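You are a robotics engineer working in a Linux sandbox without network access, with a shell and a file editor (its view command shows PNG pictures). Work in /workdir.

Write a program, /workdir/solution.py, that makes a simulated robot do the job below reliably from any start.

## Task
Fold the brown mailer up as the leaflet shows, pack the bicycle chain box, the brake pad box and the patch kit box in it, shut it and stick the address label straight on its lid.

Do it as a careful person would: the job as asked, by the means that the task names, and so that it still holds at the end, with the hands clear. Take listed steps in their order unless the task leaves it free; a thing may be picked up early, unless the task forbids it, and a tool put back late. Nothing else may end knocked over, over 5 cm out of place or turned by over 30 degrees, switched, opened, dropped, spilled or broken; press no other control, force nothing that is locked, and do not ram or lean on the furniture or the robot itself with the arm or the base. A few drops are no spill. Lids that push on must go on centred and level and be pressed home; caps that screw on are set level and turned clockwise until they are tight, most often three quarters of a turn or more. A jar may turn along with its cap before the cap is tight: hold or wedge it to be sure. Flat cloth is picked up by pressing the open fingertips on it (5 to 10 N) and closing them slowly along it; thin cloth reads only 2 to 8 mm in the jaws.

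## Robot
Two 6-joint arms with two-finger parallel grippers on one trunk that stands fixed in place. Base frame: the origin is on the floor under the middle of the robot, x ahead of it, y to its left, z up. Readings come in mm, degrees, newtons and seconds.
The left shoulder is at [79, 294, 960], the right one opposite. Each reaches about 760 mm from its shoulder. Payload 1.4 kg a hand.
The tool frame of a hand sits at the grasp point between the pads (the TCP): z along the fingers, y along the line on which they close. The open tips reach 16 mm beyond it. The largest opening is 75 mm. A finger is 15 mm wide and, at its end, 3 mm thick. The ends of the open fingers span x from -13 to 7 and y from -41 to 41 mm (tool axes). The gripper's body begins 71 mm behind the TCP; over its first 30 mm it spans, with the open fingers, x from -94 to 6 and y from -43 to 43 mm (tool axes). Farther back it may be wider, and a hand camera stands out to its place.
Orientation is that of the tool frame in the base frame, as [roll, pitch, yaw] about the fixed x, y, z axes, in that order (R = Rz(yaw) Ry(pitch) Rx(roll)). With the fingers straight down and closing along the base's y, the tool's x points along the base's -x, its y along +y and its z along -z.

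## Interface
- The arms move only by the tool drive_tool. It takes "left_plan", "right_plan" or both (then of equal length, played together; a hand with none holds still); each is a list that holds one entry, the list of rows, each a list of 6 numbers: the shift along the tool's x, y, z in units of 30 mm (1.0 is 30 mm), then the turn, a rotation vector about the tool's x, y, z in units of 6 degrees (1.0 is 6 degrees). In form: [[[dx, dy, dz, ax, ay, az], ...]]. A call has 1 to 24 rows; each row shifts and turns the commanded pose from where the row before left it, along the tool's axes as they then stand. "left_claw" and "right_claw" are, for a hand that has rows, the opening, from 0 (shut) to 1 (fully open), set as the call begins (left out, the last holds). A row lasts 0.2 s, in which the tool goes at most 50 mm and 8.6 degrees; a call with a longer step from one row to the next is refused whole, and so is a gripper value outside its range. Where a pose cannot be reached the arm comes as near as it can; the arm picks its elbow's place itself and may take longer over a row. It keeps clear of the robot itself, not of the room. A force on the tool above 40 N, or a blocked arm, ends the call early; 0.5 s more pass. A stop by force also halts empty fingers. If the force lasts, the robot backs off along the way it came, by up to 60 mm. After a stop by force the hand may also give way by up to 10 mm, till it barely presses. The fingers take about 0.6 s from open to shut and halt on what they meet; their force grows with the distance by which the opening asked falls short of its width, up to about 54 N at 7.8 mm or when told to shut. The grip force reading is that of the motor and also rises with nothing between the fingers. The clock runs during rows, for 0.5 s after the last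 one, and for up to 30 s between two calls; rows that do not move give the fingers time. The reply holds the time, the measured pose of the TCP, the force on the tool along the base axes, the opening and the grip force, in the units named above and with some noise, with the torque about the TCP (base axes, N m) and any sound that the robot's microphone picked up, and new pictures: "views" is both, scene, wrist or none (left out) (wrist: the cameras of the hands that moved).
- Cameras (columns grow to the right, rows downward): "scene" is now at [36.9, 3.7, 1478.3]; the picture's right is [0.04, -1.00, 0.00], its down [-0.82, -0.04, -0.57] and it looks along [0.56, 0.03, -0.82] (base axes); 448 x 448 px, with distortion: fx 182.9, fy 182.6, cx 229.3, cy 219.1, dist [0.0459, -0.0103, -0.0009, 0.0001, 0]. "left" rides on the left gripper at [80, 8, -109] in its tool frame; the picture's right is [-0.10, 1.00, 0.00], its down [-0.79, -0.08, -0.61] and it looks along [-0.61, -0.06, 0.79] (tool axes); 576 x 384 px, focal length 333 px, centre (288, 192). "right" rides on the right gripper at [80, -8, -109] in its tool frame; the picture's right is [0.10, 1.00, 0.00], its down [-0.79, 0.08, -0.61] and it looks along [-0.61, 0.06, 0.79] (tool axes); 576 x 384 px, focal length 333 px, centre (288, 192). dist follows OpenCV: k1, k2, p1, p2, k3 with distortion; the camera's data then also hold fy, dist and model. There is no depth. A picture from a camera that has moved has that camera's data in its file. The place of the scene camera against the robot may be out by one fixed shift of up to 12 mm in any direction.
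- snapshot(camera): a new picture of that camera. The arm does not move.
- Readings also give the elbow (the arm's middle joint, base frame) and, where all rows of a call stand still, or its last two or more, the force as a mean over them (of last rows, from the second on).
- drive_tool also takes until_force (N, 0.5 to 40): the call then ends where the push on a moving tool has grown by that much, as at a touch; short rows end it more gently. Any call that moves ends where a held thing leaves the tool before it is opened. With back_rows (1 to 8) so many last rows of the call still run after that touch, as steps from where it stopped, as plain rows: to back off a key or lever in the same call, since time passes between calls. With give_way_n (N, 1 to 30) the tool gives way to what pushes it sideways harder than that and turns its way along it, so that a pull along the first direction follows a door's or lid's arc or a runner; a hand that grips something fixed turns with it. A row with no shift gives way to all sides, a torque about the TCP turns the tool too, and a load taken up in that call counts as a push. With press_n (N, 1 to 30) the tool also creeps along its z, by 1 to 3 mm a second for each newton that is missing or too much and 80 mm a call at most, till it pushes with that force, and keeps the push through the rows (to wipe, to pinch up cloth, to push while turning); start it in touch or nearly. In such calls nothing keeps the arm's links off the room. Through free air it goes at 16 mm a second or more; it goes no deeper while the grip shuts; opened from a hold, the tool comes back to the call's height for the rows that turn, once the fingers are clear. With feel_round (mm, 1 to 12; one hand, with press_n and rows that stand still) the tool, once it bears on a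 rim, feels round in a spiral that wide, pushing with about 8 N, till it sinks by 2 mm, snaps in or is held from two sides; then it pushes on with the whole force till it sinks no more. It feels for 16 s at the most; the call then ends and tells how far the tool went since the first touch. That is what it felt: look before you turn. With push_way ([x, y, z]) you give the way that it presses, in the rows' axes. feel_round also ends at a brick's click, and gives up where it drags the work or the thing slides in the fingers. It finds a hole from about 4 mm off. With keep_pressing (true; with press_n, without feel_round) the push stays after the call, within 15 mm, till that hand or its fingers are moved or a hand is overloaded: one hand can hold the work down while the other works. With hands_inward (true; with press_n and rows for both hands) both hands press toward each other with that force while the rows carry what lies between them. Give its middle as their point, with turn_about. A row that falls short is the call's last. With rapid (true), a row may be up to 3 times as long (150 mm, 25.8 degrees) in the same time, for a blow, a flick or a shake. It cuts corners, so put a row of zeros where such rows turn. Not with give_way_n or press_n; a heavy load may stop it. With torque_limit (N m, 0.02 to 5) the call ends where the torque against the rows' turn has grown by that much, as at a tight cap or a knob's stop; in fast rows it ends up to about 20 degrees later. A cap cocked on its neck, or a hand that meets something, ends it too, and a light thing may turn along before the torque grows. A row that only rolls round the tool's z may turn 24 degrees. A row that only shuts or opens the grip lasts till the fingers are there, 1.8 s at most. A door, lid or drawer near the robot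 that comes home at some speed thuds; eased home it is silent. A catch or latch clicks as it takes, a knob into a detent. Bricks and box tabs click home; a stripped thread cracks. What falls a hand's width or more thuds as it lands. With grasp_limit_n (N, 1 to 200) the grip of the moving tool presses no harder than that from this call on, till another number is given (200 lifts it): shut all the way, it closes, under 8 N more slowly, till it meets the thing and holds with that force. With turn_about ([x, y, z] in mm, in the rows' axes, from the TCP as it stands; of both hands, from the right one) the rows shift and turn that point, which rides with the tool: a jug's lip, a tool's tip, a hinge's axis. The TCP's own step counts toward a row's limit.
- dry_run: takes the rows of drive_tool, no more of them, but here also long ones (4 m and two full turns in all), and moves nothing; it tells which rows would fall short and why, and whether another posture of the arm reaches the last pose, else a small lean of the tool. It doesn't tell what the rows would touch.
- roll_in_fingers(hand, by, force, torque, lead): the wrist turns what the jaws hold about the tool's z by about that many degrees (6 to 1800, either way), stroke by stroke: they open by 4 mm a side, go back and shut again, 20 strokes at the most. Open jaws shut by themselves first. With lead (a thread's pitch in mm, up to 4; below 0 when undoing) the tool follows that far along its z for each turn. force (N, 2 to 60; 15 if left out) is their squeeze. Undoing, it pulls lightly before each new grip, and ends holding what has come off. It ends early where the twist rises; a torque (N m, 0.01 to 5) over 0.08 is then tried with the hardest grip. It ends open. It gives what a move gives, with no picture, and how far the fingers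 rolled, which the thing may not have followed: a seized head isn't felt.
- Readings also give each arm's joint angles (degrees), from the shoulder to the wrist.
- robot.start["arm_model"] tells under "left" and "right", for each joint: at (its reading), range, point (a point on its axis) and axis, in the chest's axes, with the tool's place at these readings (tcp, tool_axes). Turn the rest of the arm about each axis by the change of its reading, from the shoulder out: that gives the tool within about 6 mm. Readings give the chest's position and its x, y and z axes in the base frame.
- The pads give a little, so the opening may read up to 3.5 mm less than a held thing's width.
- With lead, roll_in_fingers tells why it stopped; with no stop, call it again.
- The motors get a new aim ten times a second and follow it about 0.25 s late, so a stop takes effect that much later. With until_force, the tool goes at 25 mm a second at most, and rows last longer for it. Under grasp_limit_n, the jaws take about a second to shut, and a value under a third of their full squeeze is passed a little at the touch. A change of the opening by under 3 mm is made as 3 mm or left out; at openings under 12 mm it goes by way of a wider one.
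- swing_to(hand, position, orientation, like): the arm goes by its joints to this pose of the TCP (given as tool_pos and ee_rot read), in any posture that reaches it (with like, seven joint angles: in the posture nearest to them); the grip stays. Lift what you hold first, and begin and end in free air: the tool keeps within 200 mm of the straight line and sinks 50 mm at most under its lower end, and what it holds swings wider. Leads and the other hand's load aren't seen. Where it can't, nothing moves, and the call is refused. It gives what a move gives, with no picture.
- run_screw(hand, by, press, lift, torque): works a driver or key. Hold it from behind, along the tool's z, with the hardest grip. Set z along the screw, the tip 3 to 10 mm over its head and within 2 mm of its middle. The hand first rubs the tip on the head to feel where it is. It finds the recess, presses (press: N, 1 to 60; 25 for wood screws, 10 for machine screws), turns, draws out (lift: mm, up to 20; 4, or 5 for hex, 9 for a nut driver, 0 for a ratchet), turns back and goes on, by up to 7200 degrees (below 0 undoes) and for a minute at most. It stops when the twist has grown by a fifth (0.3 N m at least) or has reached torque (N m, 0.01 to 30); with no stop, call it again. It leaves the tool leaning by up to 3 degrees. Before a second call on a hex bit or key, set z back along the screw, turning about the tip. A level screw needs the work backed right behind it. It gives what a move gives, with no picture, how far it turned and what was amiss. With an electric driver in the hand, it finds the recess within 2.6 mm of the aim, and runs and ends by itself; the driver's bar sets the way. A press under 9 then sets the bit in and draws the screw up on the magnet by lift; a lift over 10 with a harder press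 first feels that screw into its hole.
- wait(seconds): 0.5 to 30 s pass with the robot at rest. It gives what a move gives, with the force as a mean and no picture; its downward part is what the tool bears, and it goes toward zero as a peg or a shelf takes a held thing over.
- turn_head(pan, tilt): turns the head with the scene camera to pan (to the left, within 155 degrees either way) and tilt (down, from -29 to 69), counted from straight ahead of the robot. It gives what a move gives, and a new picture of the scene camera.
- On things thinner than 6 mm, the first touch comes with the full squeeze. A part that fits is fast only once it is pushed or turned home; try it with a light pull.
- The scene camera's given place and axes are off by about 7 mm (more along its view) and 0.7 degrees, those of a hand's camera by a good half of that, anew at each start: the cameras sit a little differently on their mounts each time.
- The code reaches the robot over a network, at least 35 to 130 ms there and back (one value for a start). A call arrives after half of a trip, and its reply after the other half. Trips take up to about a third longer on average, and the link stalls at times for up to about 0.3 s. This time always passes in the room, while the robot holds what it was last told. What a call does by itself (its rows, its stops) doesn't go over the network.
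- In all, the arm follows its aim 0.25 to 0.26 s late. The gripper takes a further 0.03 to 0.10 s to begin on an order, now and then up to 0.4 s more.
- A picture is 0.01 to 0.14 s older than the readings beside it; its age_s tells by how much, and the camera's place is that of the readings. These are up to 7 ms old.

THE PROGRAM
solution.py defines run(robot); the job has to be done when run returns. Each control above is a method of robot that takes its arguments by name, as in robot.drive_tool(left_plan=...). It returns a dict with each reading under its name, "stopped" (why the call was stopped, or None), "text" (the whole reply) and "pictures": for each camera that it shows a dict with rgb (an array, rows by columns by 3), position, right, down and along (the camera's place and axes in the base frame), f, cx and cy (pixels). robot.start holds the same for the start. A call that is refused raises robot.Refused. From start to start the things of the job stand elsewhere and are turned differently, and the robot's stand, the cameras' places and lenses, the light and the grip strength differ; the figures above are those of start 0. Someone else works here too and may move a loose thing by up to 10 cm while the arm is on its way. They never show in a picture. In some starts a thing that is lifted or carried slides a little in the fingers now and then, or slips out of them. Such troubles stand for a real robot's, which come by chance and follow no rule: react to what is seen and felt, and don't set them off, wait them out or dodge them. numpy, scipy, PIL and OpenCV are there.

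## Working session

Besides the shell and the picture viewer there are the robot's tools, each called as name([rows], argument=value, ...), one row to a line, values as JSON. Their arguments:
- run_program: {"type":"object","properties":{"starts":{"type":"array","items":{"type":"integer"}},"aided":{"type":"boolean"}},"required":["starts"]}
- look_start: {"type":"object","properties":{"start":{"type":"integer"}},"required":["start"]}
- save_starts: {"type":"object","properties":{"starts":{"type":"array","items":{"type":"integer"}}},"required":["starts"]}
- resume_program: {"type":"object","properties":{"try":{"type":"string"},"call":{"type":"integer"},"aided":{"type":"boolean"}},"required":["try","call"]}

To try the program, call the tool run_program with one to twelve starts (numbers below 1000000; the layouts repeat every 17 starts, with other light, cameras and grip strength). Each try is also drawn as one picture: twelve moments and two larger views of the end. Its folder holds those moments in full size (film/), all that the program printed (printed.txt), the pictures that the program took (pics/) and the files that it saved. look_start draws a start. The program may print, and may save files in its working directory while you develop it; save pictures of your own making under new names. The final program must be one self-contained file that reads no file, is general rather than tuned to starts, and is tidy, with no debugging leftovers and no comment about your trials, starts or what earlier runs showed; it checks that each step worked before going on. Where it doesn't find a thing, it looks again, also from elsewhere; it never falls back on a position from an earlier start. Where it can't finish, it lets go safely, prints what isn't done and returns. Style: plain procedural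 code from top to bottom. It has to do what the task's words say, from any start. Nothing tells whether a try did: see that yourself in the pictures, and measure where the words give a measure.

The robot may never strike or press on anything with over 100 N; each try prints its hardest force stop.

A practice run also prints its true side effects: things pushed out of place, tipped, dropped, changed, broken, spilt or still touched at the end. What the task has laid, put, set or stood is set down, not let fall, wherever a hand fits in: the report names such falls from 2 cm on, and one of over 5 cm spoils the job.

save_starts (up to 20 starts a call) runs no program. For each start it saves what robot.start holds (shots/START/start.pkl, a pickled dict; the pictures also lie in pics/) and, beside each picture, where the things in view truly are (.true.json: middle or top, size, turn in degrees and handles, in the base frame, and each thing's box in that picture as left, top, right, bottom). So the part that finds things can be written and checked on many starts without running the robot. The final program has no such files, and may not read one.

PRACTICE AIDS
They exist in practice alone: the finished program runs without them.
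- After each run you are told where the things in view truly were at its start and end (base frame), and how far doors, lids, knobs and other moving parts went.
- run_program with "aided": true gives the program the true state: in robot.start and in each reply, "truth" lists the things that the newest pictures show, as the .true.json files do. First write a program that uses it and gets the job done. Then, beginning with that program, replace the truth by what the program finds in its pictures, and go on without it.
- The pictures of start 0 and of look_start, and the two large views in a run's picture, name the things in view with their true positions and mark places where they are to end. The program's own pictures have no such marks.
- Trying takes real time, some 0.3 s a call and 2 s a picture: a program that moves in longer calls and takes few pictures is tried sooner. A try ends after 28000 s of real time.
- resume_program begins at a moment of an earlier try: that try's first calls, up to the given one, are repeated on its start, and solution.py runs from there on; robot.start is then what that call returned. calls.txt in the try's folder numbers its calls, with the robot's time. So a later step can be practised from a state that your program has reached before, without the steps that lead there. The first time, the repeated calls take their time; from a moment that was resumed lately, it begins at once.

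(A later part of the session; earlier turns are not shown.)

```bash
cd /workdir && cat dev/base.py dev/core.py dev/mailer.py
```

```text
import numpy as np, pickle, cv2, math
from scipy.spatial.transform import Rotation as Rot
from scipy.optimize import least_squares
np.set_printoptions(precision=1, suppress=True, linewidth=160)
def cs(a): a = math.radians(a); return math.cos(a), math.sin(a)
def rx(a): c, s = cs(a); return np.array([[1, 0, 0], [0, c, -s], [0, s, c]])
def ry(a): c, s = cs(a); return np.array([[c, 0, s], [0, 1, 0], [-s, 0, c]])
def rz(a): c, s = cs(a); return np.array([[c, -s, 0], [s, c, 0], [0, 0, 1]])
def eul(R): return Rot.from_matrix(R).as_euler('xyz', degrees=True).tolist()
def mat(e): return Rot.from_euler('xyz', e, degrees=True).as_matrix()
DOWN = np.diag([-1., 1, -1])
KP = {'left': np.array([[60,300,919],[80,300,960],[80,300,1224],[20,300,1469],[20,300,1543],[20,300,1543.]]),
      'right': np.array([[60,-300,919],[80,-300,960],[80,-300,1224],[20,-300,1469],[20,-300,1543],[20,-300,1543.]])}
KA = {'left': np.array([[0,0,-1],[0,1,0],[0,1,0],[0,1,0],[-1,0,0],[0,1,0.]]),
      'right': np.array([[0,0,1],[0,1,0],[0,1,0],[0,1,0],[1,0,0],[0,1,0.]])}
KT = {'left': (np.array([64,133.7,1543.]), np.array([[1,0,0],[0,0,-1],[0,1,0.]])),
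      'right': (np.array([64,-133.7,1543.]), np.array([[1,0,0],[0,0,1],[0,-1,0.]]))}
QLO = np.array([-148,-88,2,-88,2,-118.]); QHI = np.array([173,118,175,88,178,118.])
def rod(a, t):
    K = np.array([[0,-a[2],a[1]],[a[2],0,-a[0]],[-a[1],a[0],0]])
    return np.eye(3)+np.sin(t)*K+(1-np.cos(t))*K@K
def fk(h, q, full=False):
    R = np.eye(3); t = np.zeros(3); P=[]; A=[]
    for i in range(6):
        p = R@KP[h][i]+t; a = R@KA[h][i]; P.append(p); A.append(a)
        M = rod(a, np.radians(q[i])); R = M@R; t = M@(t-p)+p
    if full: return R@KT[h][0]+t, R@KT[h][1], np.array(P), np.array(A)
    return R@KT[h][0]+t, R@KT[h][1]
def ik(h, p, R):
    """Closed form, elbow up.  Returns joint angles (deg) or None."""
    s = 1 if h == 'left' else -1
    w = np.asarray(p, float) - 166.3*R[:, 2] - 44*R[:, 0]
    d = w - np.array([60, 300*s, 960]); az = np.arctan2(d[1], d[0]); r = np.hypot(d[0], d[1]) - 20
    Z = rod([0, 0, 1.], -az); z = Z@R[:, 2]
    q6 = np.arccos(np.clip(-s*z[1], -1, 1)); ph = np.arctan2(z[0], z[2]) % (2*np.pi)
    if ph > 1.6*np.pi: ph -= 2*np.pi
    r -= 74*np.sin(ph); hz = d[2] - 74*np.cos(ph)
    l1 = 264; l2 = np.hypot(60, 245); D = np.hypot(r, hz); c = (D*D-l1*l1-l2*l2)/(2*l1*l2)
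    if abs(c) > 1: return None
    e = np.arccos(c); q2 = np.arctan2(r, hz) - np.arctan2(l2*np.sin(e), l1+l2*np.cos(e)); q4 = e + np.arctan2(60, 245)
    q = np.degrees([-s*az, q2, q4, ph-q2-q4, q6, 0])
    R0 = rz(math.degrees(az))@ry(math.degrees(ph))@rx(-s*q[4])@KT[h][1]; M = R0.T@R
    q[5] = np.degrees(np.arctan2(M[1, 0], M[0, 0]))*(-s)
    return q
def margin(h, p, R):
    q = ik(h, p, R)
    return -99 if q is None else float(np.min(np.minimum(q-QLO, QHI-q)))
def q6(r, h): return np.delete(np.array(r[h+'_joint angles'], float), 2)
TABLE = 750.; CARD = 3.
HANDS = ('left', 'right')
SIDE = {'left': 1, 'right': -1}
S = {}
def unit(v): v = np.asarray(v, float); return v/np.linalg.norm(v)
def rv(R): return Rot.from_matrix(R).as_rotvec()
def ex(w): return Rot.from_rotvec(w).as_matrix()
def P(*a): print(*a, file=S['out'], flush=True)
def begin(robot):
    S.update(robot=robot, read=robot.start, cal={h: np.zeros(15) for h in HANDS}, views=[], tips={h: [] for h in HANDS}, out=open('out.txt', 'w'))
    S['cmd'] = {h: read_pose(h) for h in HANDS}
def read_pose(h): return np.array(S['read'][h+'_tool_pos'], float), mat(S['read'][h+'_ee_rot'])
def shifted(h, p, R, off):
    q = ik(h, p, R)
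    if q is None: q = q6(S['read'], h); p0, R0 = fk(h, q); p1, R1 = fk(h, q+off); return p+p1-p0, R1@R0.T@R
    return fk(h, q+off)
def pose(h):
    q = q6(S['read'], h); p0, R0 = fk(h, q); p1, R1 = fk(h, q+S['cal'][h][:6]); p, R = read_pose(h)
    return p+p1-p0+S['cal'][h][12:], R1@R0.T@R
def to_cmd(h, p, R): return shifted(h, p-S['cal'][h][12:], R, -S['cal'][h][:6])
def aim(h): p, R = shifted(h, *S['cmd'][h], S['cal'][h][:6]); return p+S['cal'][h][12:], R
def camera(h, p, R, cal):
    return R@MOUNT[h][1]@ex(np.radians(cal[9:12])), p+R@(MOUNT[h][0]+cal[6:9])
def note(r):
    if 'time' in r: S['read'] = r
    return r
def swing(h, p, R):
    pc, Rc = to_cmd(h, np.array(p, float), R)
    r = note(S['robot'].swing_to(hand=h, position=pc.tolist(), orientation=eul(Rc)))
    S['cmd'][h] = read_pose(h) if r['stopped'] else (pc, Rc)
    if r['stopped']: P('STOP', r['stopped'])
    return r
def between(a, b, t): return a[0]+(b[0]-a[0])*t, a[1]@ex(rv(a[1].T@b[1])*t)
def drive(cmds, claw=None, **kw):
    """cmds: hand -> list of commanded poses, one a row"""
    n = max(len(c) for c in cmds.values()); last = {k: kw.pop(k) for k in ('views',) if k in kw}
    for i in range(0, n, 24):
        args = dict(kw); ends = {}
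        for h, c in cmds.items():
            c = (c+[c[-1]]*n)[i:min(n, i+24)]; rows = []; p, R = S['cmd'][h]
            for p1, R1 in c:
                rows.append(np.r_[R.T@(p1-p)/30, np.degrees(rv(R.T@R1))/6].tolist()); p, R = p1, R1
            args[h+'_plan'] = [rows]; ends[h] = (p, R)
            if claw and h in claw and i == 0: args[h+'_claw'] = float(np.clip(claw[h]/75, 0, 1))
        if i+24 >= n: args.update(last)
        r = note(S['robot'].drive_tool(**args)); S['cmd'].update(ends); sound(r)
        if 'short' in r['text']: P('SHORT', [l[-60:] for l in r['text'].split('\n') if 'short' in l])
        if r['stopped']:
            P('STOP', r['stopped'][:70])
            for h in cmds: S['cmd'][h] = read_pose(h)
            break
    return r
def go(paths, step=25., turn=7., claw=None, rest=0, **kw):
    """paths: hand -> list of true poses; hands pass their waypoints together"""
    n = max(len(w) for w in paths.values()); out = {h: [] for h in paths}; cur = {h: aim(h) for h in paths}
    for i in range(n):
        nxt = {h: (np.array(w[min(i, len(w)-1)][0], float), w[min(i, len(w)-1)][1]) for h, w in paths.items()}
        k = int(np.ceil(max(max(np.linalg.norm(nxt[h][0]-cur[h][0])/step, np.degrees(np.linalg.norm(rv(cur[h][1].T@nxt[h][1])))/turn, 1e-6) for h in paths)))
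        for h in paths: out[h] += [to_cmd(h, *between(cur[h], nxt[h], (j+1)/k)) for j in range(k)]
        cur = nxt
    for h in paths: out[h] += [out[h][-1]]*rest
    return drive(out, claw, **kw)
def grip(claw, rows=2, **kw): return drive({h: [S['cmd'][h]]*rows for h in claw}, claw, **kw)
def settle(goals, tol=0.8, tries=3):
    for _ in range(tries):
        todo = {}
        for h, (p, R) in goals.items():
            pm, Rm = pose(h); pa, Ra = aim(h)
            if np.linalg.norm(p-pm) > tol: todo[h] = [(pa+(p-pm), R@Rm.T@Ra)]
        if not todo: break
        go(todo)
def photo(h): 
    r = S['robot'].snapshot(camera=h); S['truth'] = r.get('truth')
    S.setdefault('known', {}).update({''.join(w[0] for w in t['name'].split()[2:]): t['now'] for t in S['truth'] or [] if 'now' in t and t['name'].startswith('brown')})
    return r['pictures'][h]
def box_frame(b=None):
    b = S['box'] if b is None else b
    return rz(b[2]), np.array([b[0], b[1], TABLE+CARD])
def W(x, y, z=0.):
    Rm, tm = box_frame(); return Rm@np.array([x, y, z-CARD], float)+tm
def survey(h, pic=None):
    pic = photo(h) if pic is None else pic; t = find_tips(pic, h, S['read'][h+'_width'])
    if t is not None: S['tips'][h].append((S['read'][h+'_width'], t, pic))
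    R, c = camera(h, *pose(h), S['cal'][h]); Rm, tm = box_frame(); f = fit_flat(pic, R, c, Rm, tm)
    if f is None or len(f[2]) < 60: P('no fit'); return False
    q = q6(S['read'], h); p0, R0 = fk(h, q); p, Rr = read_pose(h)
    T = np.eye(6); T[3:, 3:] = Rm.T
    cov = T@f[7]@T.T+np.diag([np.radians(.15)**2]*3+[.6**2]*3)
    S['views'].append(dict(h=h, q=q, dp=p-p0, dR=R0.T@Rr, R=Rm.T@f[0], c=Rm.T@(f[1]-tm), white=np.linalg.inv(np.linalg.cholesky(cov)), lay=S['lay']))
    P('view', h, len(f[2]), np.round(np.median(abs(f[2])), 2), t is not None)
    return True
def calibrate():
    lays = sorted({v['lay'] for v in S['views']}); S['lays'][S['lay']] = S['box']
    sig = np.array([.5, .5, .5, 2.5, 2.5, 2.5, 3, 3, 3, .35, .35, .35, 5, 5, 4])
    def res(x):
        cal = {'left': x[:15], 'right': x[15:30]}; out = [x[:30]/np.tile(sig, 2)]
        for v in S['views']:
            h = v['h']; i = 30+3*lays.index(v['lay']); Rm, tm = box_frame(x[i:i+3])
            p, R = fk(h, v['q']+cal[h][:6]); Rc, c = camera(h, p+v['dp']+cal[h][12:], R@v['dR'], cal[h])
            out.append(v['white']@np.r_[rv(v['R'].T@Rm.T@Rc), Rm.T@(c-tm)-v['c']])
        for h in HANDS:
            Rc, c = camera(h, np.zeros(3), np.eye(3), cal[h])
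            for w, t, pic in S['tips'][h]: out.append((project(pic, Rc, c, tip_points(w))-t).ravel()/.6)
        return np.concatenate(out)
    s = least_squares(res, np.concatenate([S['cal']['left'], S['cal']['right']]+[S['lays'][k] for k in lays]), loss='soft_l1', f_scale=2)
    S['cal'] = {'left': s.x[:15], 'right': s.x[15:30]}
    for i, k in enumerate(lays): S['lays'][k] = s.x[30+3*i:33+3*i]
    S['box'] = S['lays'][S['lay']]
    P('cal', s.x[:15], s.x[15:30], S['box'], 'rms', np.round(np.sqrt(np.mean(s.fun**2)), 2))
def hand_R(z, y):
    z = unit(z); y = unit(np.array(y, float)-z*(np.array(y, float)@z)); return np.array([np.cross(y, z), y, z]).T
def view_pose(h, target, yaw, pitch, roll, dist):
    s = SIDE[h]; R = rz(-s*yaw)@ry(-pitch)@rx(s*roll)@DOWN
    return np.array(target)-R@unit([-0.42, 0, 0.9])*dist-R@MOUNT[h][0], R
PARK = {'left': (np.array([230., 300, 960]), rz(-30)@DOWN), 'right': (np.array([230., -300, 960]), rz(30)@DOWN)}
def survey_all():
    for h in HANDS:
        for k, (yaw, pitch, roll, dist) in enumerate([(0, 5, 0, 350), (75, 5, 0, 330), (10, 15, -30, 330), (45, 25, 15, 320)]):
            for extra in (0, 5, 10, 15, 20, 25):
                p, R = view_pose(h, W(0, 15), yaw, pitch+extra, roll, dist)
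                if margin(h, p, R) > 5: break
            p[2] = max(p[2], 860)
            swing(h, p, R); grip({h: 75 if k in (0, 3) else 0}, 3); survey(h)
        calibrate(); swing(h, *PARK[h])
def truth(names=None, cam='scene'):
    r = S['robot'].snapshot(camera=cam); T = r.get('truth') or []
    return ' '.join('%s=%s' % (''.join(w[0] for w in t['name'].split()[2:]), round(t['now'])) if 'now' in t else 'BOX%s %s t%s' % (t['centre'], t['yaw'], t['tilt']) for t in T if t['name'].startswith('brown mailer') and 'centre' in t)
def restore(robot, path):
    begin(robot); S.update(pickle.load(open(path, 'rb'))); S['read'] = robot.start
def keep(name):
    pickle.dump({k: v for k, v in S.items() if k not in ('robot', 'out')}, open(name+'.pkl', 'wb')); P('KEEP', name, S.get('base', 0)+len(S['robot'].log)-1)
def M(p): Rm, tm = box_frame(); return Rm.T@(np.array(p)-tm)+[0, 0, CARD]
def BR(): return rz(S['box'][2])
def TIP(w=0, s=0): return np.array([0., s*(w/2+1.7), 16.])
def place(pt, R, tip=TIP()): return W(*pt)-R@tip, R
def where(h, tip=TIP()): p, R = pose(h); return M(p+R@tip)
def HR(h, yaw=0, pitch=0, roll=0):
    """yaw 0: body toward the lid, jaws across; yaw>0 body turns to the far side; pitch>0 fingers lean to the body's side; roll>0 fingers lean to the far side"""
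    s = SIDE[h]; return BR()@rz(90-s*yaw)@ry(-pitch)@rx(-s*roll)@DOWN
def put(h, pt, R, tip=TIP()): return place((-SIDE[h]*pt[0], pt[1], pt[2]), R, tip)
def got(h, tip=TIP()): return where(h, tip)*[-SIDE[h], 1, 1]
def other(h): return 'right' if h == 'left' else 'left'
def capsules(h, p, R):
    q = ik(h, p, R)
    if q is None: return None
    _, _, J, _ = fk(h, q, True); T = lambda *v: p+R@np.array(v, float)
    return [(J[1], J[2], 45), (J[2], J[3], 42), (J[3], J[4], 42), (J[4], T(-44, 0, -110), 36), (T(-78, 26, -86), T(-8, 26, -86), 20), (T(-78, -26, -86), T(-8, -26, -86), 20),
            (T(0, 0, 5), T(-25, 0, -60), 10), (T(-20, 0, -112), T(80, 0, -112), 16)]
def beads(caps):
    t = np.linspace(0, 1, 9)[:, None]
    return np.vstack([a+(b-a)*t for a, b, r in caps]), np.repeat([r for a, b, r in caps], 9)
def gap(A, B):
    a, ra = beads(capsules('left', *A)); b, rb = beads(capsules('right', *B))
    return (np.linalg.norm(a[:, None]-b, axis=2)-ra[:, None]-rb).min()
STIFF = np.array([80, 80, 80, 10.5, 10.5, 10.5]); STICK = np.array([.2, .3, .2, .3, .3, .3])
def pushing(h, pR, F, tip=TIP()):
    """the aim that makes the tip, resting at this pose, push with F"""
    p, R = pR; q = ik(h, p, R); _, _, J, A = fk(h, q, True)
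    dq = np.degrees(np.einsum('ij,ij->i', A, np.cross((p+R@tip-J)/1000, F))/STIFF)
    return fk(h, q+dq+STICK*np.tanh(dq/.2))
def angles(T, only=None):
    d = {''.join(w[0] for w in t['name'].split()[2:]): round(t['now']) for t in T or [] if t['name'].startswith('brown mailer') and 'now' in t}
    b = [t for t in T or [] if t['name'] == 'brown mailer']
    return ' '.join('%s=%d' % (k, v) for k, v in sorted(d.items()) if (abs(v) > 3 if only is None else k in only))+(' B%s %d t%d' % (np.array(b[0]['centre']).astype(int), b[0]['yaw'], b[0]['tilt']) if b else '')
def seen(h, tip):
    pic = photo(h); p, R = pose(h); Rc, c = camera(h, p, R, S['cal'][h]); f = fit_flat(pic, Rc, c, *box_frame())
    if f is None: return None
    Rt = f[0]@(R.T@Rc).T; return M(f[1]-Rt@(R.T@(c-p))+Rt@tip)*[-SIDE[h], 1, 1]
def hold(h, pt, o, force=20., up=50):
    R = HR(h, *o); hp = put(h, pt, R)
    go({h: [put(h, (pt[0], pt[1], pt[2]+up), R)]}, claw={h: 0})
    go({h: [put(h, (pt[0], pt[1], pt[2]+8), R), hp, pushing(h, hp, [0, 0, -force])]}, step=8, rest=1); S['held', h] = (pt, R)
def unhold(h, up=50):
    pt, R = S['held', h]; go({h: [put(h, pt, R), put(h, (pt[0], pt[1], pt[2]+up), R)]}, step=12)
def retruth(cam):
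    photo(cam); b = [t for t in S['truth'] if t['name'] == 'brown mailer']
    if b: S['box'] = np.array([b[0]['centre'][0], b[0]['centre'][1], b[0]['yaw']])+S['gauge']
    P('box', S['box'], angles(S['truth']))
def MIR(h): return np.diag([-SIDE[h], 1., 1])
def hand(h, z, x):
    """orientation from the fingers' direction and the camera's side, in the hand's mirrored mailer frame"""
    z = unit(BR()@MIR(h)@np.array(z, float)); x = BR()@MIR(h)@np.array(x, float); x = unit(x-z*(x@z))
    return np.array([x, np.cross(z, x), z]).T
def vec(h, v): return BR()@MIR(h)@np.array(v, float)
def finger(h, R, w, side): return TIP(w, np.sign(R[:, 1]@vec(h, side)))
def force(h): return MIR(h)@BR().T@-np.array(S['read'][h+'_wrist_force'])
def C(a): return math.cos(math.radians(a))
def Sn(a): return math.sin(math.radians(a))
def again(robot, run, call):
    begin(robot); S.update(pickle.loads(pickle.load(open('/workdir/runs/%s/states.pkl' % run, 'rb'))[call])); S['base'] = call
    if 'time' in robot.start: S['read'] = robot.start
def mark(name): P('MARK', name, S.get('base', 0)+len(S['robot'].log)-1)
def true(key):
    return S['known'][key]
def lag(h):
    """how far the joints trail their command, degrees"""
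    return ik(h, *S['cmd'][h])-ik(h, *read_pose(h))
def led(h, pR, d):
    q = ik(h, *pR)
    if q is None: raise RuntimeError('out of reach %s %s' % (h, M(pR[0])))
    return fk(h, q+d)
def track(h, poses, gain=1., most=(4, 6, 5, 16, 14, 8), limit=16., **kw):
    """follows the poses one by one, leading the command by the lag that the load causes"""
    for pR in poses:
        k = gain*min(1, limit/(np.linalg.norm(S['read'][h+'_wrist_force'])+1e-9))
        r = go({h: [led(h, pR, np.clip(lag(h)*k, -np.array(most), most))]}, **kw)
        if r['stopped']: break
    return r
def relax(h):
    """takes the command back to where the hand is, so that it does not jump when it lets go"""
    go({h: [pose(h)]}, step=10, rest=1)
def setup(robot):
    begin(robot); m = [t for t in robot.start['truth'] if t['name'] == 'brown mailer'][0]; b = np.array([m['centre'][0], m['centre'][1], m['yaw']])
    S['box'] = b.copy(); S['lay'] = 0; S['lays'] = {}
    for h in HANDS: swing(h, *PARK[h])
    survey_all(); S['gauge'] = S['box']-b; mark('cal')
def tbox(cam):
    photo(cam); b = [t for t in S['truth'] if t['name'] == 'brown mailer'][0]; return np.array([b['centre'][0], b['centre'][1], b['yaw']])
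def leaning(h, yaw, out=0., near=0.):
    """fingers down with the hand's camera toward the robot (yaw 0) or outward (yaw 90), then the hand leans outward and toward the robot"""
    T = ex(np.radians([near, out, 0])); return hand(h, T@[0, 0, -1.], T@[Sn(yaw), -C(yaw), 0])
def full(name):
    T = {}
    for c in ('scene', 'left', 'right'): photo(c); T.update({t['name']: t for t in S['truth']})
    P('FULL', name, angles(list(T.values())))
def mirror(poly): return [(-x, y) for x, y in poly[::-1]]
def both(poly): return poly+mirror(poly)
PANELS = {'base': (None, None, None, both([(88.4, -49.2), (88.4, 49.2)])),
          'fw': ('base', (0, -49.2), (-1, 0), both([(0.1, -93.8), (5, -95.2), (8.7, -99), (10, -104), (85, -104), (85, -49.2)])),
          'bw': ('base', (0, 49.2), (1, 0), both([(85, 49.2), (85, 104)])),
          'l': ('bw', (0, 104), (1, 0), both([(80, 104), (77, 107), (77, 199)])),
          'tf': ('l', (0, 199), (1, 0), both([(72.8, 199), (72.8, 226), (70.3, 236), (63.3, 244.3), (50, 248.2)]))}
for k, s in (('r', 1), ('l', -1)):
    for name, parent, x, poly in [('fe', 'fw', 85, [(85, -102), (104.4, -101.2), (130, -86), (130, -56.2), (127.5, -52.7), (85, -52.7)]),
                                  ('be', 'bw', 85, [(85, 52.7), (127.5, 52.7), (130, 56.2), (130, 86), (104.4, 101.2), (85, 102)]),
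                                  ('lw', 'l', 77, [(77, 107), (80.3, 107), (90.9, 110.1), (102.2, 117.5), (113.8, 132.1), (123.3, 147.6), (123.3, 176.5), (77, 192)]),
                                  ('ow', 'base', 88.4, [(88.4, -50.7), (143.6, -50.7), (143.6, 50.7), (88.4, 50.7)]),
                                  ('wt', k+'ow', 143.6, [(143.6, -46.7), (150.3, -46.5), (150.3, 46.5), (143.6, 46.7)]),
                                  ('iw', k+'wt', 150.3, [(150.3, -46.5), (203.8, -44), (203.8, 44), (150.3, 46.5)])]:
        PANELS[k+name] = (parent, (s*x, 0), (0, -s), poly if s > 0 else mirror(poly))
def frames(ang):
    """panel -> (R, t) that take flat coordinates (z from the card's middle) to the mailer's frame"""
    F = {'base': (np.eye(3), np.array([0, 0, 1.5]))}
    for name, (parent, pt, axis, poly) in PANELS.items():
        if parent:
            R = rod([axis[0], axis[1], 0], np.radians(ang.get(name, 0))); c = np.array([pt[0], pt[1], 0.]); Rp, tp = F[parent]
            F[name] = (Rp@R, Rp@(c-R@c)+tp)
    return F
```

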